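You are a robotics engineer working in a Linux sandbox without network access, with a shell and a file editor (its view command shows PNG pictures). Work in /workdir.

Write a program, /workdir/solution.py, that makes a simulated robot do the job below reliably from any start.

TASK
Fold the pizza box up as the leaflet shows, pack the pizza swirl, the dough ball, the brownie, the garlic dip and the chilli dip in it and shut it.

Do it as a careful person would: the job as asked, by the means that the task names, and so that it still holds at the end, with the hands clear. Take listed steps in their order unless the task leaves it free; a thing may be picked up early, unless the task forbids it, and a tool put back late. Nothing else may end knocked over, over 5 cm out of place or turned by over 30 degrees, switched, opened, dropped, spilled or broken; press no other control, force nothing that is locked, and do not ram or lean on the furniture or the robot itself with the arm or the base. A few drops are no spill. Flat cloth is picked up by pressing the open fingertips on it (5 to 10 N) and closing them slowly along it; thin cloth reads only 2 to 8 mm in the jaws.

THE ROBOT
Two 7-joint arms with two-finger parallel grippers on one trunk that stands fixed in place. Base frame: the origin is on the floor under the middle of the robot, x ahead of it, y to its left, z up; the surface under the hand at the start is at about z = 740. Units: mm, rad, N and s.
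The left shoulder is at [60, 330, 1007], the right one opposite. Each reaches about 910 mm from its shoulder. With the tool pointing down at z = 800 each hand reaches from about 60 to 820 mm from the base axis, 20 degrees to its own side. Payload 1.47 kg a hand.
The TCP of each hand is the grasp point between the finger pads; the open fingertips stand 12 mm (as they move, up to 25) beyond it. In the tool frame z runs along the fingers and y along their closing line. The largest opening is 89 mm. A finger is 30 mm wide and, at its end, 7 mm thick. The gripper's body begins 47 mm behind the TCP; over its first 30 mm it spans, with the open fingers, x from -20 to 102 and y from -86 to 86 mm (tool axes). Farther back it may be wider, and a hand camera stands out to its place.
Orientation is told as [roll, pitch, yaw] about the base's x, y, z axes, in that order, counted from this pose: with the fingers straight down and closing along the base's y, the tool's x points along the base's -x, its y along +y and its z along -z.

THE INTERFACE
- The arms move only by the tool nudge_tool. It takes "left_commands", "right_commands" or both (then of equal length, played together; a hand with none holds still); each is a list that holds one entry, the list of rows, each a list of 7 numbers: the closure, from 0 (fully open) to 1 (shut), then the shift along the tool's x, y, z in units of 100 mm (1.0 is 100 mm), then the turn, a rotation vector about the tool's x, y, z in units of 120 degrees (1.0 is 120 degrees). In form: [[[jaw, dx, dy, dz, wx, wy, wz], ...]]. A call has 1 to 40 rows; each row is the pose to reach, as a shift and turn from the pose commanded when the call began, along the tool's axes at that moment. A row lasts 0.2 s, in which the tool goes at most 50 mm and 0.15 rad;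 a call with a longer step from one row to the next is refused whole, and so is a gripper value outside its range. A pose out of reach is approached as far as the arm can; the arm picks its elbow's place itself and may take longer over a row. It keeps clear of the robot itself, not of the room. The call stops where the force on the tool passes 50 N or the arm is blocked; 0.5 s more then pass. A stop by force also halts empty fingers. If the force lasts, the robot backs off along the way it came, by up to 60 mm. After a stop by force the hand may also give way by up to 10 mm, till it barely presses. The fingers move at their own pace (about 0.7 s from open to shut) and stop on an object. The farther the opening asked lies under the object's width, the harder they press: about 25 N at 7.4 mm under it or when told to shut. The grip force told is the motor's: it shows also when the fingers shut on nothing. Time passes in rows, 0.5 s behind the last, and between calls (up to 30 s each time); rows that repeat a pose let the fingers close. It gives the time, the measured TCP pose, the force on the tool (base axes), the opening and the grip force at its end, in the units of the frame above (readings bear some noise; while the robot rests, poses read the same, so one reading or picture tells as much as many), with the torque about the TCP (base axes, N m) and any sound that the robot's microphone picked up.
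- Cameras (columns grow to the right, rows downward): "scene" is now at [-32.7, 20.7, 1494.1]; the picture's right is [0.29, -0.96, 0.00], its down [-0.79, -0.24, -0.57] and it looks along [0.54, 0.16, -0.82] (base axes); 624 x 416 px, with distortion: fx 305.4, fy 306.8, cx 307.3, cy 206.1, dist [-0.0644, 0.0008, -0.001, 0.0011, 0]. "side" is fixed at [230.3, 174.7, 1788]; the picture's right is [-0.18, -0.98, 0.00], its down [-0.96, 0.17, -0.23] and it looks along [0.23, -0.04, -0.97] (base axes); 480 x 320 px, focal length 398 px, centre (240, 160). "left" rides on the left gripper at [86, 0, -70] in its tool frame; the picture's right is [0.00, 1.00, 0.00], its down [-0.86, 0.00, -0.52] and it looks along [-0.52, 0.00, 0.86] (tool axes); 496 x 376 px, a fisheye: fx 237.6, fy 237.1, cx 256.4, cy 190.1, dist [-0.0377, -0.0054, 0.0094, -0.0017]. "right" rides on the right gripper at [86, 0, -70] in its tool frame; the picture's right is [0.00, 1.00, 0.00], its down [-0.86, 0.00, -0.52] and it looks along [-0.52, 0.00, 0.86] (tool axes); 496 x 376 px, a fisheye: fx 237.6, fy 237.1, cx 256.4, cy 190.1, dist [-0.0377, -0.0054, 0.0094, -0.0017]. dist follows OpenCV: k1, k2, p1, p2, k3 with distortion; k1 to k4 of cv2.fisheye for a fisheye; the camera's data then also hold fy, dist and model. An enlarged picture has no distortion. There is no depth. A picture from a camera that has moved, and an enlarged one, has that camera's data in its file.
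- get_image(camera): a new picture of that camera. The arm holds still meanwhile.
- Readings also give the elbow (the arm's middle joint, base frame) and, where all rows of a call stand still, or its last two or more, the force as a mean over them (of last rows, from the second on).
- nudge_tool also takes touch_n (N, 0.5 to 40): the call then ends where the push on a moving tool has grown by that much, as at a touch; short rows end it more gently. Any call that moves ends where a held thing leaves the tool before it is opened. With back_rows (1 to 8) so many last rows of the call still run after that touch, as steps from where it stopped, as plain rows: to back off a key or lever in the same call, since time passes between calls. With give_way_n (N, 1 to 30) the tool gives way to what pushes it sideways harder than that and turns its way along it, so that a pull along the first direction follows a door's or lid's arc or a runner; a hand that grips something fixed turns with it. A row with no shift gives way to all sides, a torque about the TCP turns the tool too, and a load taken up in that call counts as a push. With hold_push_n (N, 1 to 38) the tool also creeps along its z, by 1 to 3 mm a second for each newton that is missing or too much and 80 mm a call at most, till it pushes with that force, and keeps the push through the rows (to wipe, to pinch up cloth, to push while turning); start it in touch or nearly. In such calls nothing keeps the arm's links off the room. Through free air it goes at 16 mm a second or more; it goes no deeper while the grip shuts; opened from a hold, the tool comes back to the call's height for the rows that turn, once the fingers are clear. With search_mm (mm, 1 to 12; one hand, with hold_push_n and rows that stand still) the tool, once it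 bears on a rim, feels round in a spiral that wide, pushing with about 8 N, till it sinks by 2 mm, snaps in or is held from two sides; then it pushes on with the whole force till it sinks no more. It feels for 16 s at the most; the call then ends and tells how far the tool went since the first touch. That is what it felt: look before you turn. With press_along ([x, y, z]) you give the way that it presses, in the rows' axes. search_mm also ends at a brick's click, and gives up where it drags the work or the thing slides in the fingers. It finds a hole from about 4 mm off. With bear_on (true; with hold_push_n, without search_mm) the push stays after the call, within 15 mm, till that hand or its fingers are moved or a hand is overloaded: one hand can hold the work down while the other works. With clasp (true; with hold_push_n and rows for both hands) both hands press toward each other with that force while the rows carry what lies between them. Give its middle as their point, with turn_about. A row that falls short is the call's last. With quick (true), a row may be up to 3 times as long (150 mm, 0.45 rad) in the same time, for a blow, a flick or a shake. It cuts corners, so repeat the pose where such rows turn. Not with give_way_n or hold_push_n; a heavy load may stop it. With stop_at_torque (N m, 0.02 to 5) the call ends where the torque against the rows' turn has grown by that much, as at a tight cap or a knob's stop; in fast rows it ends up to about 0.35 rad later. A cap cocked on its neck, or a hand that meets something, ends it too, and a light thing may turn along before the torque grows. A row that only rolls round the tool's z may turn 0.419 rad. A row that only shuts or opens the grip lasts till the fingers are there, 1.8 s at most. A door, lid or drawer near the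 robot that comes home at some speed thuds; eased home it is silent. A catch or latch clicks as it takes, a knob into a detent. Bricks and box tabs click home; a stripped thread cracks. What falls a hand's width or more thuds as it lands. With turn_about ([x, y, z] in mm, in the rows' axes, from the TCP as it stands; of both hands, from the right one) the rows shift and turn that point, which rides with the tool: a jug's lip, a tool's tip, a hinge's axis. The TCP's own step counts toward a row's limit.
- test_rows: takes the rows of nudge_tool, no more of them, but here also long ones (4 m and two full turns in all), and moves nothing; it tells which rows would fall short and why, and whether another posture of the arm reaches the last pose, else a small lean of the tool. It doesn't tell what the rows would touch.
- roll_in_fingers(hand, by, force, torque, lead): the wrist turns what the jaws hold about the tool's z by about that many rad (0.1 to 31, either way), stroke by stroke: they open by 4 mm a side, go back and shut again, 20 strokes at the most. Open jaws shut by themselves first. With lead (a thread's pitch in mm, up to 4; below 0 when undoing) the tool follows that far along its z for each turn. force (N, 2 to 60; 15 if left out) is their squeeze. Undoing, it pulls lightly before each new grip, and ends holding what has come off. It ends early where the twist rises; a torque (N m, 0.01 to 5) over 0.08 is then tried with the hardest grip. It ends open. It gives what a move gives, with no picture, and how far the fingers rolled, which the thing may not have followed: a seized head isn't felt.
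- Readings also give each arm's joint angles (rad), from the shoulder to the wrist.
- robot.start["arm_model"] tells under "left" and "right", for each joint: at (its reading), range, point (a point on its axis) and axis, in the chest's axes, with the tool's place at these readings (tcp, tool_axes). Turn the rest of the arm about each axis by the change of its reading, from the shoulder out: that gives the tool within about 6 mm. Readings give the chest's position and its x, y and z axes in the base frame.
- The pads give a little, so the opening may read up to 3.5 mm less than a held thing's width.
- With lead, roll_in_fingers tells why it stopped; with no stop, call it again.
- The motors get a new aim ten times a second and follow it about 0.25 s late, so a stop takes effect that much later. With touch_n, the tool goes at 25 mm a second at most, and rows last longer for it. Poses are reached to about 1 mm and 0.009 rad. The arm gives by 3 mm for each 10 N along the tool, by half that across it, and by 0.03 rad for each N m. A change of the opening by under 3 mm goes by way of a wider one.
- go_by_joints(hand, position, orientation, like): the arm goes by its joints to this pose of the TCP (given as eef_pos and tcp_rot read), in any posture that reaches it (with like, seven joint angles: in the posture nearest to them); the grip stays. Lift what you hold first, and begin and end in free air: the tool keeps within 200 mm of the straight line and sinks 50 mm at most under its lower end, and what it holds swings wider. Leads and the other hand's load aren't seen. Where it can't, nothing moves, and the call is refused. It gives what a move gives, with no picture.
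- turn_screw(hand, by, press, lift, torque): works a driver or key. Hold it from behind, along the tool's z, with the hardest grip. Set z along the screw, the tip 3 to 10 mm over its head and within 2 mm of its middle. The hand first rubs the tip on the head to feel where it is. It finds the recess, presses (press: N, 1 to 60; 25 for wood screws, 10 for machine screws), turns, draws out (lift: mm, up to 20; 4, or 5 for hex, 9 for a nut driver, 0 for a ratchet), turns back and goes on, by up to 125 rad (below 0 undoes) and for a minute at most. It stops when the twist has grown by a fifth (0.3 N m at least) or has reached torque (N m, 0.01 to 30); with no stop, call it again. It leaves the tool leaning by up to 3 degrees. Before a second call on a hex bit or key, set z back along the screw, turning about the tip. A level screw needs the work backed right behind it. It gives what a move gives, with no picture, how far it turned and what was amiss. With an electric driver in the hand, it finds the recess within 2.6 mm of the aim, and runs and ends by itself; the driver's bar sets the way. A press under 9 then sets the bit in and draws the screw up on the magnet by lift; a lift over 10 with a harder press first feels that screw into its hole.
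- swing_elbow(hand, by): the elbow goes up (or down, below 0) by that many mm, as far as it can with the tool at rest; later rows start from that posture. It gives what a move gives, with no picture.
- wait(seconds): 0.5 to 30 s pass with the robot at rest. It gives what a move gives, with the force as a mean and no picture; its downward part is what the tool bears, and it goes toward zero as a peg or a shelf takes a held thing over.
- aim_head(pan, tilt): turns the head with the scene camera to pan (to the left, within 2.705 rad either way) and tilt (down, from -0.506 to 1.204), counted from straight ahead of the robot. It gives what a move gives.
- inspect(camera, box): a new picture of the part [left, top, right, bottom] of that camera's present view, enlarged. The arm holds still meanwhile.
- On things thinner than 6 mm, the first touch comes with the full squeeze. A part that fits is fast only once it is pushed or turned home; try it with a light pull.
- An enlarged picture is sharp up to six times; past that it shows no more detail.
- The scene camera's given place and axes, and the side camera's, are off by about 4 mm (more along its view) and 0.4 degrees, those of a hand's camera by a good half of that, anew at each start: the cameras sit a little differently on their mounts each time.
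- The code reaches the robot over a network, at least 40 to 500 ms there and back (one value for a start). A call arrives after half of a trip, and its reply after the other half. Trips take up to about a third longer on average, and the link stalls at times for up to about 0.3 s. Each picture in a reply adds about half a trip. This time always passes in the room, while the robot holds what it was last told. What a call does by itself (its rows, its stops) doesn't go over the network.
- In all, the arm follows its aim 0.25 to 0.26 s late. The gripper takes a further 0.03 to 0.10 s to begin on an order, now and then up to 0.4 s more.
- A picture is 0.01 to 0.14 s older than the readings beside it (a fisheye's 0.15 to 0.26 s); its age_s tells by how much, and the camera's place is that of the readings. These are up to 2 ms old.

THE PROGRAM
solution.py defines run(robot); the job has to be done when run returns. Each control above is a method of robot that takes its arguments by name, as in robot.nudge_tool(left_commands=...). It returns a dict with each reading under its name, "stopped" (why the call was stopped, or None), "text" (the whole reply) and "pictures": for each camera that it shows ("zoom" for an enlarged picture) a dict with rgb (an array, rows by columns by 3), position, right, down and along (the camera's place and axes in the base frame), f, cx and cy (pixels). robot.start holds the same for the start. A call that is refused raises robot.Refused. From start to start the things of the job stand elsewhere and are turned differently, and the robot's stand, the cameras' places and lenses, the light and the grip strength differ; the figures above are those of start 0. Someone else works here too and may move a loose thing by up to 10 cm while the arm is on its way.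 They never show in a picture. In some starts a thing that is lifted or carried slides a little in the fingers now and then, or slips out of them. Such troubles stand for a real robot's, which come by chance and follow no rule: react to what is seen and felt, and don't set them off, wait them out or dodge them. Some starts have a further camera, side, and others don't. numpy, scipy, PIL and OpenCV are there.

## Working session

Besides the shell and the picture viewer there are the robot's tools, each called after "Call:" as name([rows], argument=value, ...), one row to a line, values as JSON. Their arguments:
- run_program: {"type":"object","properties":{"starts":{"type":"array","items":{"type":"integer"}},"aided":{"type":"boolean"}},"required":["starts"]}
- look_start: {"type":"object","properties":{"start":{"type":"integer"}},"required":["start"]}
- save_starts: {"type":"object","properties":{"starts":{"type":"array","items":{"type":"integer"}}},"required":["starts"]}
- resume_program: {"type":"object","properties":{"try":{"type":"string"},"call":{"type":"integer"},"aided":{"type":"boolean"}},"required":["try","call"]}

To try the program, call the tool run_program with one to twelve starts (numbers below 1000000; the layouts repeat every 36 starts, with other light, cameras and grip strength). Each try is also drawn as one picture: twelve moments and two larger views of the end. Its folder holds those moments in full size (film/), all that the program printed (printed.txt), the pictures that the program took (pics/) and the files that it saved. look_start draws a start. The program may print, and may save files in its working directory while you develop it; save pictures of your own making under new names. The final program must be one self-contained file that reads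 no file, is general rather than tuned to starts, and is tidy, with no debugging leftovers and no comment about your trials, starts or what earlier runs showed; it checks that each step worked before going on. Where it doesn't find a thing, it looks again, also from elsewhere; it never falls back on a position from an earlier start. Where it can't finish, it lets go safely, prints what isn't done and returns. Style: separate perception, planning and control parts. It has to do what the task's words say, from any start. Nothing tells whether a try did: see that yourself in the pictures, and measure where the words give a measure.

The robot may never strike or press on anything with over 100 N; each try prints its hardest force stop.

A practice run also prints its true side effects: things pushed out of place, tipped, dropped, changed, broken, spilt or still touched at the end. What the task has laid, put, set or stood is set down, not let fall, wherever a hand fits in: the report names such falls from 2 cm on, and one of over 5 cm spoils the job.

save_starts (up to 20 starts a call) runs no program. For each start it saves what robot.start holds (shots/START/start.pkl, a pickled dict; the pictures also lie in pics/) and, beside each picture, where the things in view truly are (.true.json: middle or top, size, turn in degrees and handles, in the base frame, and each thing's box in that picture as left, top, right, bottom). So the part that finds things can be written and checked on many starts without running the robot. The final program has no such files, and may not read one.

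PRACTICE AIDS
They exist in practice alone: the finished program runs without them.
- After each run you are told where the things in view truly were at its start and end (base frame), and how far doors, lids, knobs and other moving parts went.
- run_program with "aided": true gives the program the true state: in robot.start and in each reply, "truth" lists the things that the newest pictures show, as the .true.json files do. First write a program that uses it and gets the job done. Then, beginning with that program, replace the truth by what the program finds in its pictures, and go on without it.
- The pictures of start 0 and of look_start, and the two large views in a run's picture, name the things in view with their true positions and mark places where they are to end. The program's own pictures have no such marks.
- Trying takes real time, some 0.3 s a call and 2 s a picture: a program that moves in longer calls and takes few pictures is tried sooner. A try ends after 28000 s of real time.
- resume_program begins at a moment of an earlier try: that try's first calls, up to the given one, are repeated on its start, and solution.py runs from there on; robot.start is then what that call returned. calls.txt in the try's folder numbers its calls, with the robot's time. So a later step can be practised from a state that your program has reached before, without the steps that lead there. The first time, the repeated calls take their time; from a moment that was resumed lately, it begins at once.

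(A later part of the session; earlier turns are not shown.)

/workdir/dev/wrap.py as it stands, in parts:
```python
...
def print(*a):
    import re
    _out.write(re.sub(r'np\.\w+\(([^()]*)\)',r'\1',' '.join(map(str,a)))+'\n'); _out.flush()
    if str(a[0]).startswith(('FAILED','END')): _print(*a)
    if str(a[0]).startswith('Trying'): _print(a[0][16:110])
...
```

Call:
run_program(starts=[2,12,31,18], aided=true)

```text
start 2: the program ran to its end; ended at 383 s after 207 calls; force stops 0; side effects: none; picture: runs/061_start2/film.png
truly, at the start (base frame, mm): pizza box middle [477.0, 122.0, 741.0], turned -178.0 degrees; pizza swirl middle [456.0, 439.0, 761.0], turned 77.0 degrees; pizza box inside top [477.0, 121.0, 743.0], turned -178.0 degrees; dough ball middle [549.0, 418.0, 764.0], turned 117.0 degrees; brownie middle [642.0, 397.0, 760.0], turned 85.0 degrees; garlic dip middle [519.0, 504.0, 762.0], turned -103.0 degrees; chilli dip middle [613.0, 483.0, 762.0], turned -83.0 degrees; pizza box back wall middle [481.0, -1.0, 741.0], turned to -0.0 degrees (shut 90.0, open 0.0); pizza box right back ear middle [363.0, -4.0, 741.0], turned to 0.0 degrees (shut 90.0, open 0.0); pizza box lid middle [484.0, -119.0, 741.0], turned to 0.0 degrees (shut 90.0, open 0.0); pizza box left back ear middle [599.0, 3.0, 741.0], turned to 0.0 degrees (shut 90.0, open 0.0); pizza box right side middle [359.0, 119.0, 741.0], turned to 0.0 degrees (shut 90.0, open 0.0); pizza box right lid wing middle [377.0, -126.0, 741.0], turned to 0.0 degrees (shut 90.0, open 0.0); pizza box left side middle [595.0, 126.0, 741.0], turned to 0.0 degrees (shut 90.0, open 0.0); pizza box left lid wing middle [592.0, -119.0, 741.0], turned to 0.0 degrees (shut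 90.0, open 0.0); white serving board middle [558.0, 457.0, 745.0], turned -103.0 degrees
truly, at the end (base frame, mm): pizza box middle [406.0, 158.0, 742.0], turned 176.0 degrees; pizza swirl middle [456.0, 439.0, 761.0], turned 77.0 degrees; pizza box inside top [406.0, 156.0, 743.0], turned 176.0 degrees; dough ball middle [549.0, 418.0, 764.0], turned 117.0 degrees; brownie middle [642.0, 397.0, 760.0], turned 85.0 degrees; garlic dip middle [519.0, 504.0, 762.0], turned -103.0 degrees; chilli dip middle [613.0, 483.0, 762.0], turned -83.0 degrees; pizza box left front ear middle [476.0, 246.0, 769.0], turned to 91.8 degrees (shut 90.0, open 0.0); pizza box right front ear middle [351.0, 259.0, 768.0], turned to 83.7 degrees (shut 90.0, open 0.0); pizza box inner wall middle [416.0, 306.0, 780.0], turned to 88.3 degrees (shut 90.0, open 0.0); pizza box right side middle [315.0, 165.0, 768.0], turned to 91.0 degrees (shut 90.0, open 0.0); pizza box left side middle [498.0, 152.0, 768.0], turned to 87.5 degrees (shut 90.0, open 0.0); pizza box front wall middle [415.0, 281.0, 747.0], turned to 12.0 degrees (shut 90.0, open 0.0); pizza box wall top middle [417.0, 310.0, 754.0], turned to 5.2 degrees (shut 90.0, open 0.0); pizza box right back ear middle [338.0, 70.0, 768.0], turned to 91.7 degrees (shut 90.0, open 0.0); pizza box left back ear middle [462.0, 59.0, 769.0], turned to 87.4 degrees (shut 90.0, open 0.0)
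truly, parts that move: pizza box back wall turns from 90 (shut) to 0 (open) degrees: -0 at the start, -0.2 to 0.3 on the way, 0.1 at the end; pizza box right back ear turns from 90 (shut) to 0 (open) degrees: 0 at the start, -56.6 to 156.4 on the way, 91.7 at the end; pizza box lid turns from 90 (shut) to 0 (open) degrees: 0 at the start, -0.3 to 0.1 on the way, 0 at the end; pizza box left back ear turns from 90 (shut) to 0 (open) degrees: 0 at the start, -68.5 to 150.3 on the way, 87.4 at the end; pizza box right side turns from 90 (shut) to 0 (open) degrees: 0 at the start, 0 to 154.2 on the way, 91 at the end; pizza box right lid wing turns from 90 (shut) to 0 (open) degrees: 0 at the start, 0 to 0.1 on the way, 0.1 at the end; pizza box left side turns from 90 (shut) to 0 (open) degrees: 0 at the start, 0 to 158.1 on the way, 87.5 at the end; pizza box left lid wing turns from 90 (shut) to 0 (open) degrees: 0 at the start, 0 to 0.1 on the way, 0.1 at the end
lock the front wall over the ears: the box has moved
FAILED call 202 ValueError('could not broadcast input array from shape (6,) into shape (3,)') @ perform:1308 > lock_front:1501 > changed:665 Fs=88 Ns=92 Ffe=94 Nfe=84 Fbe=87 Nbe=92 f1=4 f2=10 f3=147

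start 12: the program ran to its end; ended at 273 s after 201 calls; force stops 0; side effects: none; picture: runs/061_start12/film.png
truly, at the start (base frame, mm): pizza box middle [509.0, 207.0, 741.0], turned 144.0 degrees; pizza swirl middle [439.0, 454.0, 761.0], turned 101.0 degrees; pizza box inside top [508.0, 205.0, 743.0], turned 144.0 degrees; dough ball middle [532.0, 472.0, 764.0], turned 141.0 degrees; brownie middle [625.0, 490.0, 760.0], turned 109.0 degrees; garlic dip middle [470.0, 539.0, 762.0], turned -79.0 degrees; chilli dip middle [564.0, 558.0, 762.0], turned -59.0 degrees; pizza box lid middle [367.0, 11.0, 741.0], turned to -0.0 degrees (shut 90.0, open 0.0); pizza box back wall middle [437.0, 107.0, 741.0], turned to -0.0 degrees (shut 90.0, open 0.0); pizza box left lid wing middle [452.0, -55.0, 741.0], turned to 0.0 degrees (shut 90.0, open 0.0); pizza box right lid wing middle [278.0, 72.0, 741.0], turned to 0.0 degrees (shut 90.0, open 0.0); pizza box right front ear middle [486.0, 375.0, 741.0], turned to -0.0 degrees (shut 90.0, open 0.0); pizza box left back ear middle [532.0, 38.0, 741.0], turned to 0.0 degrees (shut 90.0, open 0.0); pizza box lid flap middle [300.0, -80.0, 741.0], turned to 0.0 degrees (shut 90.0, open 0.0); pizza box right back ear middle [342.0, 177.0, 741.0], turned to 0.0 degrees (shut 90.0, open 0.0); pizza box right side middle [414.0, 276.0, 741.0], turned to 0.0 degrees (shut 90.0, open 0.0)
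truly, at the end (base frame, mm): pizza box middle [473.0, 167.0, 741.0], turned 167.0 degrees; pizza swirl middle [439.0, 454.0, 761.0], turned 101.0 degrees; pizza box inside top [472.0, 166.0, 743.0], turned 167.0 degrees; dough ball middle [532.0, 472.0, 764.0], turned 141.0 degrees; brownie middle [625.0, 490.0, 760.0], turned 109.0 degrees; garlic dip middle [470.0, 539.0, 762.0], turned -79.0 degrees; chilli dip middle [564.0, 558.0, 762.0], turned -59.0 degrees; pizza box left side middle [561.0, 147.0, 768.0], turned to 92.0 degrees (shut 90.0, open 0.0); pizza box left back ear middle [551.0, 29.0, 769.0], turned to -35.1 degrees (shut 90.0, open 0.0); pizza box right side middle [357.0, 194.0, 742.0], turned to 1.0 degrees (shut 90.0, open 0.0); pizza box back wall middle [445.0, 47.0, 742.0], turned to 0.0 degrees (shut 90.0, open 0.0); pizza box right back ear middle [330.0, 75.0, 742.0], turned to 0.2 degrees (shut 90.0, open 0.0); pizza box left front ear middle [604.0, 257.0, 769.0], turned to -35.1 degrees (shut 90.0, open 0.0); pizza box front wall middle [500.0, 288.0, 742.0], turned to 0.0 degrees (shut 90.0, open 0.0); pizza box right front ear middle [385.0, 313.0, 742.0], turned to 0.0 degrees (shut 90.0, open 0.0); pizza box lid middle [418.0, -68.0, 742.0], turned to -0.0 degrees (shut 90.0, open 0.0)
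truly, parts that move: pizza box lid turns from 90 (shut) to 0 (open) degrees: -0 at the start, -0.2 to 0.1 on the way, -0 at the end; pizza box back wall turns from 90 (shut) to 0 (open) degrees: -0 at the start, -0 to 0.2 on the way, 0 at the end; pizza box left lid wing turns from 90 (shut) to 0 (open) degrees: 0 at the start, 0 to 0.2 on the way, 0.2 at the end; pizza box right lid wing turns from 90 (shut) to 0 (open) degrees: 0 at the start, 0 to 0.1 on the way, 0.1 at the end; pizza box right front ear turns from 90 (shut) to 0 (open) degrees: -0 at the start, -0 to 0.1 on the way, 0 at the end; pizza box left back ear turns from 90 (shut) to 0 (open) degrees: 0 at the start, -67.9 to 0.1 on the way, -35.1 at the end; pizza box lid flap turns from 90 (shut) to 0 (open) degrees: 0 at the start, 0 to 0 on the way, 0 at the end; pizza box right back ear turns from 90 (shut) to 0 (open) degrees: 0 at the start, 0 to 0.2 on the way, 0.2 at the end
fold up the near side: the near side's edge is not on the pad
fold up the near side: the near side's edge is not on the pad
fold up the near side: the near side's edge is not on the pad
fold up the near side: the near side's edge is not on the pad
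FAILED call 195 Trouble("the near side's edge is not on the pad") @ perform:1308 > fold:1455 > lift:1447 Fs=92 Ns=2 Ffe=-35 Fbe=-35

start 31: the program ran to its end; ended at 721 s after 348 calls; force stops 2, the hardest at 50 N; side effects: none; picture: runs/061_start31/film.png
truly, at the start (base frame, mm): pizza box middle [374.0, 210.0, 741.0], turned 179.0 degrees; pizza swirl middle [424.0, 528.0, 761.0], turned 95.0 degrees; pizza box inside top [374.0, 208.0, 743.0], turned 179.0 degrees; dough ball middle [518.0, 536.0, 764.0], turned 135.0 degrees; brownie middle [613.0, 544.0, 760.0], turned 103.0 degrees; garlic dip middle [464.0, 609.0, 762.0], turned -85.0 degrees; chilli dip middle [560.0, 617.0, 762.0], turned -65.0 degrees; pizza box back wall middle [371.0, 86.0, 741.0], turned to -0.0 degrees (shut 90.0, open 0.0); pizza box left back ear middle [489.0, 85.0, 741.0], turned to 0.0 degrees (shut 90.0, open 0.0); pizza box lid middle [369.0, -32.0, 741.0], turned to 0.0 degrees (shut 90.0, open 0.0); white serving board middle [515.0, 576.0, 745.0], turned -85.0 degrees; pizza box right back ear middle [253.0, 89.0, 741.0], turned to 0.0 degrees (shut 90.0, open 0.0); pizza box inner wall middle [377.0, 392.0, 741.0], turned to -0.0 degrees (shut 90.0, open 0.0); pizza box left lid wing middle [477.0, -37.0, 741.0], turned to 0.0 degrees (shut 90.0, open 0.0); pizza box wall top middle [377.0, 363.0, 741.0], turned to -0.0 degrees (shut 90.0, open 0.0); pizza box right lid wing middle [261.0, -33.0, 741.0], turned to 0.0 degrees (shut 90.0, open 0.0)
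truly, at the end (base frame, mm): pizza box middle [416.0, 243.0, 741.0], turned 175.0 degrees; pizza swirl middle [424.0, 528.0, 761.0], turned 95.0 degrees; pizza box inside top [416.0, 241.0, 743.0], turned 175.0 degrees; dough ball middle [518.0, 536.0, 764.0], turned 135.0 degrees; brownie middle [613.0, 544.0, 760.0], turned 103.0 degrees; garlic dip middle [464.0, 609.0, 762.0], turned -85.0 degrees; chilli dip middle [560.0, 617.0, 762.0], turned -65.0 degrees; pizza box inner wall middle [428.0, 393.0, 806.0], turned to 20.1 degrees (shut 90.0, open 0.0); pizza box wall top middle [427.0, 381.0, 779.0], turned to 6.4 degrees (shut 90.0, open 0.0); pizza box right back ear middle [344.0, 156.0, 770.0], turned to 91.9 degrees (shut 90.0, open 0.0); pizza box right side middle [322.0, 250.0, 768.0], turned to 85.3 degrees (shut 90.0, open 0.0); pizza box left back ear middle [472.0, 146.0, 769.0], turned to 91.4 degrees (shut 90.0, open 0.0); pizza box front wall middle [425.0, 359.0, 759.0], turned to 41.4 degrees (shut 90.0, open 0.0); pizza box left front ear middle [486.0, 331.0, 769.0], turned to 89.0 degrees (shut 90.0, open 0.0); pizza box left side middle [508.0, 236.0, 768.0], turned to 87.5 degrees (shut 90.0, open 0.0); pizza box back wall middle [406.0, 120.0, 741.0], turned to 0.0 degrees (shut 90.0, open 0.0)
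truly, parts that move: pizza box back wall turns from 90 (shut) to 0 (open) degrees: -0 at the start, -0 to 0.3 on the way, 0 at the end; pizza box left back ear turns from 90 (shut) to 0 (open) degrees: 0 at the start, -67.9 to 154.5 on the way, 91.4 at the end; pizza box lid turns from 90 (shut) to 0 (open) degrees: 0 at the start, -0.3 to 0.4 on the way, 0 at the end; pizza box right back ear turns from 90 (shut) to 0 (open) degrees: 0 at the start, -55.1 to 156 on the way, 91.9 at the end; pizza box inner wall turns from 90 (shut) to 0 (open) degrees: -0 at the start, -0 to 46.2 on the way, 20.1 at the end; pizza box left lid wing turns from 90 (shut) to 0 (open) degrees: 0 at the start, 0 to 0.1 on the way, 0.1 at the end; pizza box wall top turns from 90 (shut) to 0 (open) degrees: -0 at the start, -0 to 17.7 on the way, 6.4 at the end; pizza box right lid wing turns from 90 (shut) to 0 (open) degrees: 0 at the start, 0 to 0.5 on the way, 0.5 at the end
fold in the far back ear: stopped in row 11 (right hand): the arm was blocked (forearm on the 
fold in the far back ear: stopped in row 11 (right hand): the force on the tool passed its lim
fold in the far back ear: stopped in row 3 (left hand): the arm was blocked (hand on the other
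fold in the far back ear: stopped in row 23 (right hand): the arm was blocked (forearm on the 
fold in the far front ear: stopped in row 20 (right hand): the force on the tool passed its li
lock the front wall over the ears: stopped in row 7 (left hand): the arm was blocked (forearm 
lock the front wall over the ears: stopped in row 6 (left hand): the arm was blocked; the comm
lock the front wall over the ears: stopped in row 5 (left hand): the arm was blocked; the comm
lock the front wall over the ears: stopped in row 4 (left hand): the arm was blocked; the comm
FAILED call 343 Trouble('stopped in row 3 (left hand): the arm was blocked; the commanded pose is now the measured one') @ perform:1303 > back_out:1322 > back_out:1174 > move:1102 Fs=88 Ns=85 Ffe=89 Nfe=87 Fbe=91 Nbe=92 f1=41 f2=6 f3=20

start 18: the program ran to its end; ended at 278 s after 203 calls; force stops 0; side effects: none; picture: runs/061_start18/film.png
truly, at the start (base frame, mm): pizza box middle [477.0, 170.0, 741.0], turned -172.0 degrees; pizza swirl middle [798.0, 500.0, 761.0], turned -96.0 degrees; pizza box inside top [477.0, 169.0, 743.0], turned -172.0 degrees; dough ball middle [704.0, 510.0, 764.0], turned -56.0 degrees; brownie middle [609.0, 521.0, 760.0], turned -88.0 degrees; garlic dip middle [743.0, 427.0, 762.0], turned 84.0 degrees; chilli dip middle [647.0, 438.0, 762.0], turned 104.0 degrees; pizza box back wall middle [494.0, 48.0, 741.0], turned to -0.0 degrees (shut 90.0, open 0.0); pizza box right back ear middle [377.0, 33.0, 741.0], turned to 0.0 degrees (shut 90.0, open 0.0); pizza box lid middle [510.0, -69.0, 741.0], turned to 0.0 degrees (shut 90.0, open 0.0); pizza box right side middle [360.0, 154.0, 741.0], turned to 0.0 degrees (shut 90.0, open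 0.0); pizza box right lid wing middle [403.0, -87.0, 741.0], turned to 0.0 degrees (shut 90.0, open 0.0); pizza box left back ear middle [611.0, 65.0, 741.0], turned to 0.0 degrees (shut 90.0, open 0.0); pizza box left lid wing middle [617.0, -58.0, 741.0], turned to 0.0 degrees (shut 90.0, open 0.0); pizza box left side middle [594.0, 186.0, 741.0], turned to 0.0 degrees (shut 90.0, open 0.0); pizza box right front ear middle [344.0, 276.0, 741.0], turned to -0.0 degrees (shut 90.0, open 0.0)
truly, at the end (base frame, mm): pizza box middle [465.0, 167.0, 741.0], turned -178.0 degrees; pizza swirl middle [798.0, 500.0, 761.0], turned -96.0 degrees; pizza box inside top [465.0, 165.0, 743.0], turned -178.0 degrees; dough ball middle [704.0, 510.0, 764.0], turned -56.0 degrees; brownie middle [609.0, 521.0, 760.0], turned -88.0 degrees; garlic dip middle [743.0, 427.0, 762.0], turned 84.0 degrees; chilli dip middle [647.0, 438.0, 762.0], turned 104.0 degrees; pizza box left side middle [556.0, 169.0, 768.0], turned to 91.9 degrees (shut 90.0, open 0.0); pizza box left back ear middle [576.0, 52.0, 769.0], turned to -34.5 degrees (shut 90.0, open 0.0); pizza box right side middle [347.0, 164.0, 742.0], turned to 1.0 degrees (shut 90.0, open 0.0); pizza box back wall middle [469.0, 44.0, 742.0], turned to 0.0 degrees (shut 90.0, open 0.0); pizza box right back ear middle [351.0, 41.0, 742.0], turned to 0.3 degrees (shut 90.0, open 0.0); pizza box left front ear middle [569.0, 287.0, 769.0], turned to -34.5 degrees (shut 90.0, open 0.0); pizza box front wall middle [462.0, 290.0, 742.0], turned to 0.1 degrees (shut 90.0, open 0.0); pizza box right front ear middle [344.0, 286.0, 742.0], turned to -0.0 degrees (shut 90.0, open 0.0); pizza box lid middle [472.0, -74.0, 742.0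], turned to -0.0 degrees (shut 90.0, open 0.0)
truly, parts that move: pizza box back wall turns from 90 (shut) to 0 (open) degrees: -0 at the start, -0 to 0.2 on the way, 0 at the end; pizza box right back ear turns from 90 (shut) to 0 (open) degrees: 0 at the start, 0 to 0.3 on the way, 0.3 at the end; pizza box lid turns from 90 (shut) to 0 (open) degrees: 0 at the start, -0.2 to 0 on the way, -0 at the end; pizza box right side turns from 90 (shut) to 0 (open) degrees: 0 at the start, -0.2 to 2.1 on the way, 1 at the end; pizza box right lid wing turns from 90 (shut) to 0 (open) degrees: 0 at the start, 0 to 0.1 on the way, 0.1 at the end; pizza box left back ear turns from 90 (shut) to 0 (open) degrees: 0 at the start, -66.1 to 0 on the way, -34.5 at the end; pizza box left lid wing turns from 90 (shut) to 0 (open) degrees: 0 at the start, 0 to 0.1 on the way, 0.1 at the end; pizza box left side turns from 90 (shut) to 0 (open) degrees: 0 at the start, 0 to 157.2 on the way, 91.9 at the end
fold up the near side: the near side's edge is not on the pad
fold up the near side: the near side's edge is not on the pad
fold up the near side: the near side's edge is not on the pad
fold up the near side: the near side's edge is not on the pad
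FAILED call 197 Trouble("the near side's edge is not on the pad") @ perform:1308 > fold:1455 > lift:1447 Fs=92 Ns=1 Ffe=-34 Fbe=-34
```

```bash
cd /workdir; cat > dev/log.py <<'E'
"""log.py RUN FROM TO : compact call log"""
import sys,re,glob
d=glob.glob(f'/workdir/runs/{sys.argv[1]}')[0]; a,b=int(sys.argv[2]),int(sys.argv[3]); keys=sys.argv[4:]; n=0
for l in open(d+'/calls_log.txt'):
    m=re.match(r'\s*(?:look#)?(\d+) t=',l)
    if m: n=int(m.group(1))
    if a<=n<=b:
        l=re.sub(r'\b([A-Za-z]\w{1,2})=(-?\d+) ?',lambda m:m.group(0) if m.group(1) in keys else '',l.rstrip()); l=re.sub(r'\[ +','[',re.sub(r'(?<=\S) +',' ',l)); l=re.sub(r'^(\d+) t=\d+ \S*?(\w+>\w+) ',r'\1 \2 ',l)
        print(l.replace('. ',' ').replace('.]',']')[:250])
E
grep -n "==" runs/061_start18/out.txt; python dev/log.py 061_start18 68 100 Ns; grep -v "look#" runs/061_start2/out.txt | cut -c1-150
```

```text
1:== 0 find the blank (call 0, t=0, real 0)
2:== 1 fold up the far side (call 16, t=16, real 69)
8:== 2 fold up the near side (call 51, t=89, real 239)
  look#69 t=118 [458.8 171.1 4.3] moved [8.8 1.1 4.3] err [-0.2 0.1 0.3] tilt 0 
70 hover>travel | L n3 [0.5 122.9 90.2] y-180 l[0 15] w0.0 F[0.6 0.3 0.1] e89,327,1302 | R n3 [0.4 -122.9 90.1] y-180 l[-0 -8] w0.2 F[0.3 0.2 0.4] e175,-227,1262 
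  look#73 t=120 [458.8 171.3 4.3] moved [-0 0.2 -0 ] err [-0.2 0.3 0.3] tilt 0 
74 make_room>drag | L n2 [-0.3 122.4 23.6] y-180 l[1 15] w0.0 F[-0 -0.3 -0.1] e141,336,1293 | R n2 [0.1 -123 23 ] y-180 l[-0 -8] w0.2 F[-0.9 -0 1.1] e196,-209,1244 
75 drag>touch_down | L n1 [0.2 122.4 11.1] y-180 l[0 15] w0.0 F[-0.7 0.7 0 ] e153,338,1290 
76 drag>touch_down | L n8 [-0.2 122.3 4.2] y-180 l[0 15] w0.0 F[0.4 -1 1.4] e157,339,1288 
      ! stopped in row 5 (left hand): the force on the tool changed by as much as was asked; the commanded pose now lies on the row's line, as far along as the tool got
77 drag>touch_down | L(still) n0 [0.6 122.8 4.2] y-180 l[0 15] w0.0 F[0.4 0.1 1.5] e159,341,1288 | R n1 [0.4 -122.7 11.6] y-180 l[-0 -8] w0.2 F[0.1 -0.7 0.1] e199,-206,1238 
78 drag>touch_down | L(still) n0 [0.8 122.8 4.2] y-180 l[0 15] w0.0 F[0.3 1.1 0.6] e159,341,1288 | R n8 [-0.2 -123 3.5] y-180 l[-0 -8] w0.2 F[0.2 -1.3 0.1] e202,-203,1236 
      ! stopped in row 6 (right hand): the force on the tool changed by as much as was asked; the commanded pose now lies on the row's line, as far along as the tool got
79 make_room>drag | L n12 [1.1 119.3 3.2] y-184 l[1 15] w0.0 F[-1.8 1.9 10.2] e160,336,1286 | R n12 [-18.8 -125.8 2.8] y-185 l[-1 -8] w0.2 F[4.3 -2.1 11.9] e191,-205,1242 
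80 drag>let_go | L n5 [2.6 119.6 12.9] y-185 l[1 15] w0.0 F[0.2 -0.6 -0.1] e155,335,1288 | R n5 [-18.5 -127.4 12 ] y-185 l[-1 -8] w0.2 F[-0.7 0.3 0.3] e191,-212,1246 
81 make_room>drag | L n3 [3.2 119.9 99.2] y-184 l[1 15] w0.0 F[0 0.1 0.6] e87,327,1303 | R n3 [-18.3 -127.9 100.7] y-185 l[-1 -8] w0.2 F[0.4 0.7 -0.4] e160,-239,1276 
  look#84 t=133 [455.7 167.9 1.9] moved [5.7 -2.1 1.9] err [0.7 -0.1 -0.1] tilt 0 
85 hold>travel | R n16 [-135 -50 100.9] y-90 l[0 -0] w45.6 F[-0 -1 0] e142,-229,1273 
86 hover>travel | L n7 [43.3 -52.1 89.2] y-180 l[18 -0] w0.0 F[0.3 0.5 0.5] e230,295,1249 
  look#89 t=140 [455.4 167.9 1.9] moved [-0.3 0 -0 ] err [0.4 -0.1 -0.1] tilt 0 
90 lift>hold | L n3 [46.6 -49.6 28.6] y-180 l[18 -0] w0.0 F[-1 0.1 -0.3] e253,287,1230 
91 hold_down>touch_down | L n1 [46 -49.1 10.2] y-180 l[18 0] w0.0 F[-1.2 0.8 -0.6] e261,286,1225 
92 hold_down>touch_down | L n8 [45.3 -49.1 7.6] y-180 l[18 0] w0.0 F[-0.7 0.1 0.7] e259,289,1224 
      ! stopped in row 4 (left hand): the force on the tool changed by as much as was asked; the commanded pose now lies on the row's line, as far along as the tool got
93 hold>hold_down | L n6 [44.7 -49.1 7 ] y-180 l[17 0] w0.0 F[4 1.4 15.6] e258,289,1225 
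94 hold>hold_down | L n6 [44.6 -49.1 6.6] y-180 l[16 1] w0.0 F[4.4 -0.2 30.1] e253,290,1228 
95 hold>hold_down | L n4 [44.6 -49.1 6.3] y-180 l[15 1] w0.0 F[7.6 -1 29.9] e254,289,1227 
96 lift>travel | L(still) n0 [44.5 -49.1 6.3] y-180 l[15 1] w0.0 F[7.7 -0.5 29.1] e254,289,1227 | R n3 [-132.8 -49.8 92 ] y-90 l[-6 -0] w39.4 F[-0.5 -0.8 -0.5] e134,-230,1277 
  look#98 t=151 [455.2 168.1 1.8] moved [-0.2 0.2 -0.1] err [0.2 0.1 -0.2] tilt 0 
99 lift_edge>travel | L(still) n0 [44.7 -49.2 6.3] y-180 l[15 1] w0.0 F[7.2 -0 30 ] e254,289,1227 | R n5 [-133.8 -50.1 11.9] y-90 l[-6 -0] w39.4 F[1.1 -0.7 -0.6] e159,-196,1251 
100 lift>lift_edge | L(still) n0 [44.6 -49.2 6.3] y-180 l[15 1] w0.0 F[7.5 -1.4 29.6] e254,289,1227 | R n8 [-129.9 -49.4 0.3] y-90 l[-6 -0] w40.0 F[0.2 -0.9 6.3] e166,-190,1248 
== 0 find the blank (call 0, t=0, real 0)
== 1 fold up the far side (call 16, t=15, real 69)
   resistance 6.4
   angle far side (124, 130)
== 2 fold up the near side (call 50, t=84, real 227)
   resistance 6.7
   angle near side (80, 130)
== 3 fold in the near back ear (call 85, t=144, real 366)
   resistance 2.3
   angle near back ear (-2, 130)
== 4 fold in the far back ear (call 94, t=170, real 432)
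   resistance 2.1
   angle far back ear (-2, 130)
== 5 fold in the far front ear (call 114, t=207, real 534)
   resistance 2.1
   angle far front ear (90, 130)
== 6 fold in the near front ear (call 122, t=231, real 591)
   resistance 0.9
   angle near front ear (60, 130)
== 7 fold up the front wall (call 130, t=254, real 643)
   angle front wall (38, 68)
== 8 lock the front wall over the ears (call 148, t=288, real 713)
   place 48 [405. 160.  -4.] 0
Trying again to lock the front wall over the ears: the box has moved
   place 3072 [405. 160.  -4.] 0
   seat 0 [-51.1  89.7  56.9] [-0.9  0.3  0. ] [-0.9 -0.6  1.7] 5.4 0
   seat 3 [-52.6  90.2  55.3] [ 0.5 -0.3 -0.2] [ 0.6 -0.5  1.7] 5.4 0
   seat 6 [-52.4  90.2  52.9] [0.4 0.5 2.1] [-0.4 -1.   1.9] 5.4 0
   seat 9 [-51.6  89.5  50.3] [0.9 0.2 3. ] [-0.3  0.2  1.7] 5.4 0
   seat 12 [-52.1  90.   49.5] [ 1.1 -1.6  4. ] [-0.8  0.3  1.2] 6.1 0
   seat 15 [-51.9  91.1  49.4] [ 0.4 -2.4  8.1] [-0.8  1.   0.7] 6.1 0
   seat 18 [-51.8  92.3  49.2] [-0.3 -2.7 11.5] [-0.   0.7  1.8] 6.1 0
   seat 21 [-51.7  92.9  48.8] [-1.7 -3.4 15.3] [0.1 1.6 1.2] 6.1 0
   seat 24 [-51.6  93.6  48.9] [-0.6 -3.4 18.9] [0.3 1.3 1.5] 6.3 0
FAILED call 202 ValueError('could not broadcast input array from shape (6,) into shape (3,)') @ perform:1308 > lock_front:1501 > changed:665 Fs=88 Ns=
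```

```bash
cd /workdir; python dev/log.py 061_start18 101 103 Ns; grep -n "place\|look#" runs/061_start18/out.txt | cut -c1-110 | sed -n 5,12p; python dev/log.py 061_start2 148 192 f1 f2 f3 | grep -v "stopped in row" | cut -c1-200
```

```text
101 lift_edge>push | L(still) n0 [44.6 -49.2 6.3] y-180 l[15 1] w0.0 F[8.1 -1 29.2] e254,289,1227 | R n12 [-123.6 -49.8 -1.3] y-89 l[-5 -0] w42.3 F[-12.6 -1.1 7.6] e172,-191,1243 
102 lift_edge>push | L(still) n0 [44.4 -49 6.9] y-179 l[15 1] w0.0 F[-0.8 1.1 1.6] e251,290,1229 | R n6 [-122.8 -50.3 1.4] y-90 l[-6 0] w39.8 F[-0.6 -0.7 -0.7] e167,-188,1244 
      ! stopped in row 4 (right hand): the held thing left the tool; the commanded pose is now the measured one
103 back_out>back_out | L(still) n0 [44.5 -49.1 7 ] y-180 l[15 1] w0.0 F[0.3 1.3 2 ] e252,292,1229 | R n14 [-126.6 -50.9 109.4] y-90 l[-6 0] w51.6 F[-0.9 1 -0.2] e133,-233,1279 
10:  look#58 t=104 [477.3 170.2   7.8] moved [-0.5 -0.3  0. ] err [ 0.3  0.2 -0.2] tilt 0 Fs=92 Ffe=-35 Fbe=-3
11:  look#69 t=118 [458.8 171.1   4.3] moved [8.8 1.1 4.3] err [-0.2  0.1  0.3] tilt 0 Fs=92 Ffe=-35 Fbe=-35
12:  look#73 t=120 [458.8 171.3   4.3] moved [-0.   0.2 -0. ] err [-0.2  0.3  0.3] tilt 0 Fs=92 Ffe=-35 Fbe=-3
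13:  look#84 t=133 [455.7 167.9   1.9] moved [ 5.7 -2.1  1.9] err [ 0.7 -0.1 -0.1] tilt 0 Fs=92 Ffe=-35 Fbe=-3
14:  look#89 t=140 [455.4 167.9   1.9] moved [-0.3  0.  -0. ] err [ 0.4 -0.1 -0.1] tilt 0 Fs=92 Ffe=-35 Fbe=-3
15:  look#98 t=151 [455.2 168.1   1.8] moved [-0.2  0.2 -0.1] err [ 0.2  0.1 -0.2] tilt 0 Fs=92 Ffe=-35 Fbe=-3
17:  look#108 t=165 [457.1 168.2   1.7] moved [ 1.9  0.1 -0.1] err [ 0.1  0.2 -0.3] tilt 0 Fs=92 Ffe=-35 Fbe=-
18:  look#113 t=168 [457.1 168.2   1.7] moved [-0.1 -0.   0. ] err [ 0.1  0.2 -0.3] tilt 0 Fs=92 Ffe=-35 Fbe=-
  look#148 t=288 [477.1 121.2 1.5] moved [0.2 -0.7 -0.1] err [0.1 -0.8 -0.5] tilt 0 f1=42 f2=6 f3=19
== 8 lock the front wall over the ears
149 release>let_go | R n7 [-11.2 -28.5 16.3] y0 l[-15 -10] w0.1 F[-0.1 -0.4 0.6] e212,-220,1239 f1=42 f2=6 f3=19
150 make_room>release | R n2 [-11.1 -28.7 95.1] y0 l[-15 -10] w0.1 F[-0.4 0.5 0.6] e183,-253,1265 f1=42 f2=6 f3=19
151 hover>travel | L n23 [4.2 136.9 89.1] y-180 l[0 17] w12.9 F[0.9 0.7 -0.1] e117,331,1296 | R n23 [-2.6 -105.5 91.2] y-147 l[-3 -9] w0.1 F[-0.3 -0.2 0 ] e167,-253,1273 f1=44 f2=6 f3=19
152 hover>travel | L n6 [0.2 122 89.1] y-180 l[-0 15] w3.4 F[-0.5 -0.5 1.1] e115,324,1299 | R n6 [0.1 -122 90.1] y-180 l[0 -8] w0.1 F[-0 -0.2 -0.2] e166,-249,1273 f1=47 f2=6 f3=20
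  look#155 t=301 [471.2 92.3 1.5] moved [-5.8 -29 0 ] err [0.2 -0.7 -0.5] tilt 0 f1=47 f2=6 f3=20
156 back_out>back_out | L n6 [6.7 158.1 118.3] y-180 l[-0 15] w14.7 F[-0.2 -0.9 0.2] e94,306,1303 f1=42 f2=6 f3=19
157 back_out>back_out | R n5 [6.6 -97.8 120 ] y-180 l[-0 -8] w0.1 F[-0.3 0.3 0.4] e152,-256,1277 f1=42 f2=6 f3=19
  look#160 t=306 [470.8 91.3 1.6] moved [-0.4 -1 0.1] err [-0.2 -0.7 -0.4] tilt 0 f1=42 f2=6 f3=19
161 hover>travel | L n4 [-1 121.2 90 ] y-180 l[-0 15] w0.1 F[-0.8 0.2 0.2] e107,315,1298 | R n4 [-0.9 -123 89.8] y-180 l[0 -8] w0.1 F[-0.5 -1.3 0.2] e154,-263,1282 f1=42 f2=6 f3=19
  look#164 t=310 [471.1 91.4 1.6] moved [0.2 0.1 0 ] err [0.1 -0.6 -0.4] tilt 0 f1=42 f2=6 f3=19
165 make_room>drag | L n2 [-1.1 121.3 23.1] y-180 l[0 15] w0.1 F[0.7 -0.4 -0.1] e165,371,1280 | R n2 [0.6 -123.5 22.5] y-180 l[-0 -8] w0.1 F[0.2 0.4 1.1] e184,-242,1258 f1=27 f2=5 f3=18
166 drag>touch_down | L n1 [-0.6 121.3 11.5] y-180 l[-0 15] w0.1 F[0.2 0.6 1 ] e177,375,1278 f1=11 f2=5 f3=18
167 drag>touch_down | L n8 [-0.6 122.1 3.8] y-180 l[0 15] w0.1 F[-0.3 0.4 1.6] e182,378,1273 f2=5 f3=18
168 drag>touch_down | L(still) n0 [-0.6 122.1 3.8] y-180 l[0 15] w0.1 F[0.7 -0.6 1 ] e182,378,1273 | R n1 [0.5 -123.7 10.6] y-180 l[-0 -8] w0.1 F[0.6 0.6 -0.3] e192,-239,1255 f2=5 f3=18
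169 drag>touch_down | L(still) n0 [-0.6 122.2 4.1] y-180 l[-0 15] w0.1 F[-0.5 0.4 1.7] e180,380,1269 | R n8 [0.9 -123.2 3.5] y-180 l[-0 -8] w0.1 F[0.3 -0.2 1 ] e198,-236,1255 f2=5 f3=18
170 make_room>drag | L n21 [-56.5 200.2 3.3] y-186 l[1 15] w0.1 F[3 -2.9 13.1] e133,368,1293 | R n21 [-84.5 -44.8 2.7] y-186 l[-2 -8] w0.1 F[2.5 -2.9 12.8] e159,-213,1259 f2=5 f3=18
171 drag>let_go | L n4 [-56.5 200.4 13.5] y-186 l[1 15] w0.1 F[0.2 0.2 0 ] e122,350,1296 | R n4 [-84.9 -45.5 11.9] y-186 l[-1 -8] w0.1 F[0.6 -1.1 -0.4] e158,-217,1264 f1=12 f2=5 f3=18
172 make_room>drag | L n3 [-56.4 200 100.5] y-186 l[2 15] w0.1 F[0.1 0.3 0.6] e56,238,1290 | R n3 [-84.8 -45.5 98.7] y-186 l[-1 -8] w0.1 F[-0.4 0.6 0 ] e122,-258,1288 f1=12 f2=5 f3=18
  look#175 t=325 [406.2 153.5 -3.4] moved [1.2 -6.5 0.6] err [0.2 -0.5 -0.4] tilt 0 f1=12 f2=5 f3=18
176 hold>travel | L n8 [135 -37.9 96.7] y-180 l[0 0] w0.1 F[-1.1 0 0.1] e142,161,1235 f1=12 f2=5 f3=18
177 hover>travel | R n22 [-11.2 -48.8 91.9] y-40 l[-11 -9] w0.1 F[0.4 0.1 0.1] e145,-242,1280 f1=12 f2=5 f3=18
178 hover>travel | R n7 [-11.2 -30.5 89.3] y0 l[-15 -10] w0.1 F[0 -0.2 0.3] e149,-232,1273 f1=12 f2=5 f3=18
  look#181 t=336 [406.1 153.3 -3.4] moved [-0.1 -0.1 -0 ] err [0.1 -0.7 -0.4] tilt 0 f1=12 f2=5 f3=18
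182 lock_front>hold | R n3 [-9.4 -29.9 28 ] y-0 l[-15 -10] w0.1 F[-0 0.2 0.6] e174,-205,1251 f1=12 f2=5 f3=18
183 hold_down>touch_down | R n1 [-9.4 -29.4 12 ] y-0 l[-15 -10] w0.1 F[0.6 0.3 0.5] e179,-199,1244 f1=12 f2=5 f3=18
184 hold_down>touch_down | R n8 [-9.4 -29.4 7.5] y-0 l[-15 -10] w0.1 F[1.3 -0.5 0.8] e184,-197,1241 f1=12 f2=5 f3=18
185 hold>hold_down | R n6 [-9.3 -29.6 6.5] y-0 l[-15 -11] w0.1 F[0.6 1.3 17.2] e176,-196,1247 f1=12 f2=5 f3=18
186 hold>hold_down | R n6 [-9.3 -29.6 6.4] y-0 l[-16 -12] w0.1 F[1.2 -3.3 33.6] e178,-194,1245 f1=12 f2=5 f3=18
187 lock_front>travel | L n9 [49.2 198.1 85.4] y-180 l[0 28] w45.6 F[0.4 -0.1 1.6] e165,282,1282 | R(still) n0 [-9.3 -29.6 6.4] y-0 l[-16 -12] w0.1 F[0.6 -2.6 35.1] e178,-194,1245 f1=12 f2=5 f3=18
188 perform>lock_front | L n18 [49.3 104.8 73.2] y-180 l[-0 55] w46.4 F[0.6 0.9 2.9] e221,283,1254 | R(still) n0 [-9.3 -29.6 6.4] y-0 l[-16 -12] w0.1 F[1 -1.5 33.8] e178,-194,1245 f1=16 f2=16 f3=94
189 perform>lock_front | L n28 [48.1 91.5 18 ] y-180 l[0 -0] w10.6 F[0.9 -0.7 1.6] e135,223,1275 | R(still) n0 [-9.5 -29.5 6.4] y-0 l[-16 -12] w0.1 F[1.8 -1.6 33.6] e178,-194,1245 f1=6 f2=11 f3=146
190 perform>lock_front | L n6 [48.5 92.1 19.7] y-180 l[15 0] w5.9 F[0.4 0.1 2.3] e177,195,1243 | R(still) n0 [-9.5 -29.5 6.4] y-0 l[-16 -12] w0.1 F[2.5 -2.5 34.1] e178,-194,1245 f1=10 f2=11 f3=147
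191 release>let_go | R n7 [-7.9 -31.1 15.6] y-0 l[-15 -10] w0.1 F[-0.8 -0.4 -0.1] e180,-201,1246 f1=10 f2=11 f3=148
192 lock_front>release | R n2 [-8.8 -30.8 94.6] y-0 l[-15 -10] w0.1 F[-0.1 0.4 0.1] e152,-235,1274 f1=10 f2=10 f3=148
```

```bash
cd /workdir; grep -v "look#" runs/061_start31/out.txt | cut -c1-230 | grep -v "resist\|angle"; cat /tmp/t6.txt
```

```text
== 0 find the blank (call 0, t=0, real 0)
== 1 fold up the far side (call 16, t=20, real 76)
   place 232 [365. 260.   8.] 0
== 2 fold up the near side (call 64, t=124, real 320)
   place 746 [425. 270.   8.] 0
== 3 fold in the near back ear (call 115, t=226, real 563)
== 4 fold in the far back ear (call 125, t=259, real 633)
   place 3072 [415. 270.  -8.] 0
   !! 172 perform>fold_ear the left wrist leant on something, up to 35 N
   !! 175 perform>fold_ear the left wrist leant on something, up to 37 N
Trying again to fold in the far back ear: stopped in row 11 (right hand): the arm was blocked (forearm on the other arm); the commanded pose is now the measured one
   !! 194 perform>fold_ear the left wrist leant on something, up to 34 N
   !! 197 perform>fold_ear the left wrist leant on something, up to 19 N
Trying again to fold in the far back ear: stopped in row 11 (right hand): the force on the tool passed its limit at 50 N (the readings are from after the stop); the commanded pose is now the measured one
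   !! 198 perform>back_out>back_out the left wrist leant on something, up to 6 N
Trying again to fold in the far back ear: stopped in row 3 (left hand): the arm was blocked (hand on the other arm); the commanded pose is now the measured one
   !! 217 perform>fold_ear the left wrist leant on something, up to 41 N
Trying again to fold in the far back ear: stopped in row 23 (right hand): the arm was blocked (forearm on the other arm); the commanded pose is now the measured one
   !! 218 perform>back_out>back_out the left wrist leant on something, up to 7 N
   !! 236 perform>fold_ear the left wrist leant on something, up to 31 N
   !! 239 perform>fold_ear the left wrist leant on something, up to 31 N
== 5 fold in the far front ear (call 241, t=491, real 1024)
   place 192 [405. 265.   0.] 0
Trying again to fold in the far front ear: stopped in row 20 (right hand): the force on the tool passed its limit at 50 N (the readings are from after the stop) (hand on the other arm); the commanded pose is now the measured one
   place 192 [405. 265.   0.] 0
== 6 fold in the near front ear (call 283, t=582, real 1208)
== 7 fold up the front wall (call 291, t=608, real 1266)
   place 768 [415. 240.  -4.] 0
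== 8 lock the front wall over the ears (call 337, t=702, real 1481)
   !! 339 perform>lock_front the left forearm leant on something, up to 59 N
Trying again to lock the front wall over the ears: stopped in row 7 (left hand): the arm was blocked (forearm on something outside); the commanded pose is now the measured one
   !! 340 perform>back_out>back_out the left forearm leant on something, up to 25 N
Trying again to lock the front wall over the ears: stopped in row 6 (left hand): the arm was blocked; the commanded pose is now the measured one
   !! 341 perform>back_out>back_out the left forearm leant on something, up to 25 N
Trying again to lock the front wall over the ears: stopped in row 5 (left hand): the arm was blocked; the commanded pose is now the measured one
   !! 342 perform>back_out>back_out the left forearm leant on something, up to 37 N
Trying again to lock the front wall over the ears: stopped in row 4 (left hand): the arm was blocked; the commanded pose is now the measured one
   !! 343 perform>back_out>back_out the left forearm leant on something, up to 16 N
FAILED call 343 Trouble('stopped in row 3 (left hand): the arm was blocked; the commanded pose is now the measured one') @ perform:1303 > back_out:1322 > back_out:1174 > move:1102 Fs=88 Ns=85 Ffe=89 Nfe=87 Fbe=91 Nbe=92 f1=41 f2=6
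0 e240 w554 [401.  62.  -8.] |2 [435. 110.   0.] 0 |7 [350. 100.   0.] 0 |13 [430. 115.   0.] 0  6.0s
1 e240 w652 [435. 174.  -3.] |1 [410. 215.   0.] 0 |7 [465. 200.  -4.] 0 |9 [420. 215.   0.] 0  5.8s
2 e292 w604 [478. 121.   2.] |9 [480. 165.   0.] 0  1.4s
3 e188 w656 [368. 183.   4.] |1 [360. 220.   4.] 0 |2 [405. 220.   0.] 0 |11 [410. 220.  -8.] 0  6.4s
4 e292 w556 [467.  96. -33.] |1 [420. 105.  -8.] 0  2.7s
5 e184 w554 [370. 110.  20.] |1 [325. 110.   4.] 0 |2 [400. 120.  -4.] 0 |5 [380. 115.   0.] 0 |7 [320. 110.   4.] 0 |13 [420. 120.   0.] 0  10.6s
6 e196 w700 [329. 255.  -1.] |1 [415. 240.   0.] 0 |7 [415. 225.  -4.] 0 |9 [420. 265.  -4.] 0  5.9s
7 e230 w602 [381. 182.   3.] |2 [445. 165.  -4.] 0 |7 [370. 160.   8.] 0  4.3s
8 e288 w652 [447. 233.  18.] |7 [455. 215.   0.] 0  3.1s
9 e236 w554 [453.  91. -23.] |1 [420. 120.  -4.] 0  2.8s
10 e284 w656 [449. 176.  26.] |1 [465. 220.   0.] 0  2.8s
11 e284 w606 [461. 121. -15.] |10 [460. 170.   0.] 0  1.8s
12 e340 w652 [508. 205. -36.] |1 [470. 170. -12.] 0  6.5s
13 e188 w604 [413.  51. -13.] |1 [400. 120.  -4.] 0 |9 [410. 155.   0.] 0  5.5s
14 e188 w652 [464. 188. -26.] |1 [420. 215.  -4.] 0 |7 [410. 205.  -4.] 0 |9 [410. 215.   0.] 0  5.7s
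15 e288 w698 [417. 288.  12.] |2 [470. 265.  -4.] 0  2.5s
16 e240 w604 [451. 134.  15.] |9 [450. 170.   0.] 0  1.4s
17 e230 w652 [366. 187.  15.] |2 [410. 215.   0.] 0 |7 [450. 215. -12.] 0  4.3s
18 e336 w604 [475. 169.   8.] |2 [450. 165.   0.] 0  2.6s
19 e292 w648 [618. 188.  -1.] |1 [515. 215.  -4.] 0  2.8s
20 e190 w652 [459. 190.  -9.] |1 [405. 215.   0.] 0  2.9s
21 e232 w702 [410. 179.  22.] |1 [405. 230.  12.] 0 |6 [440. 230.  -4.] 0 |7 [355.  35.  -4.] 0 |9 [485. 265.  -4.] 0  7.8s
22 e288 w556 [536. 127.   3.] |1 [485. 115.   0.] 0 |7 [440.  85. -12.] 0  4.5s
23 e236 w704 [428. 259. -10.] |2 [450. 270.   0.] 0 |7 [410. 250. -12.] 0 |13 [420. 250.   0.] 0  9.1s
24 e336 w606 [482. 166.  -3.] |1 [450. 170.   0.] 0  7.4s
25 e436 w556 [651.  45. -34.] |1 [510.  80.   4.] 4 |8 [565.  70. -12.] 0  7.0s
26 e188 w606 [418. 113.  11.] |9 [420. 170.   0.] 0  1.8s
27 e288 w704 [467. 181.  25.] |1 [415. 235.   0.] 0 |9 [455. 270.   0.] 0  4.5s
28 e236 w654 [416. 133. -17.] |1 [420. 185. -12.] 0 |13 [420. 185.   0.] 0  3.9s
29 e292 w604 [473. 130. -32.] |1 [415. 145.  -8.] 0  3.0s
30 e188 w604 [369. 122.  18.] |6 [410. 165.  -4.] 0  2.0s
31 e188 w700 [373. 208.  -1.] |1 [365. 250.   4.] 0 |2 [405. 225.   0.] 0 |5 [405. 265.   0.] 0 |7 [420. 245.  -4.] 0  9.6s
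32 e192 w712 [482. 165.  -3.] |1 [410. 230.  -4.] 0 |2 [445. 230.  -8.] 0 |7 [450. 220. -12.] 0 |8 [425. 235.  -4.] 0 |9 [425. 270.   0.] 0  10.1s
33 e240 w606 [511. 158. -10.] |1 [465. 170.   0.] 0 |7 [375. 165.   8.] 0  4.4s
34 e292 w700 [552. 250. -25.] |1 [490. 265.  -4.] 0  2.7s
35 e288 w708 [469. 215. -17.]  0.0s
```

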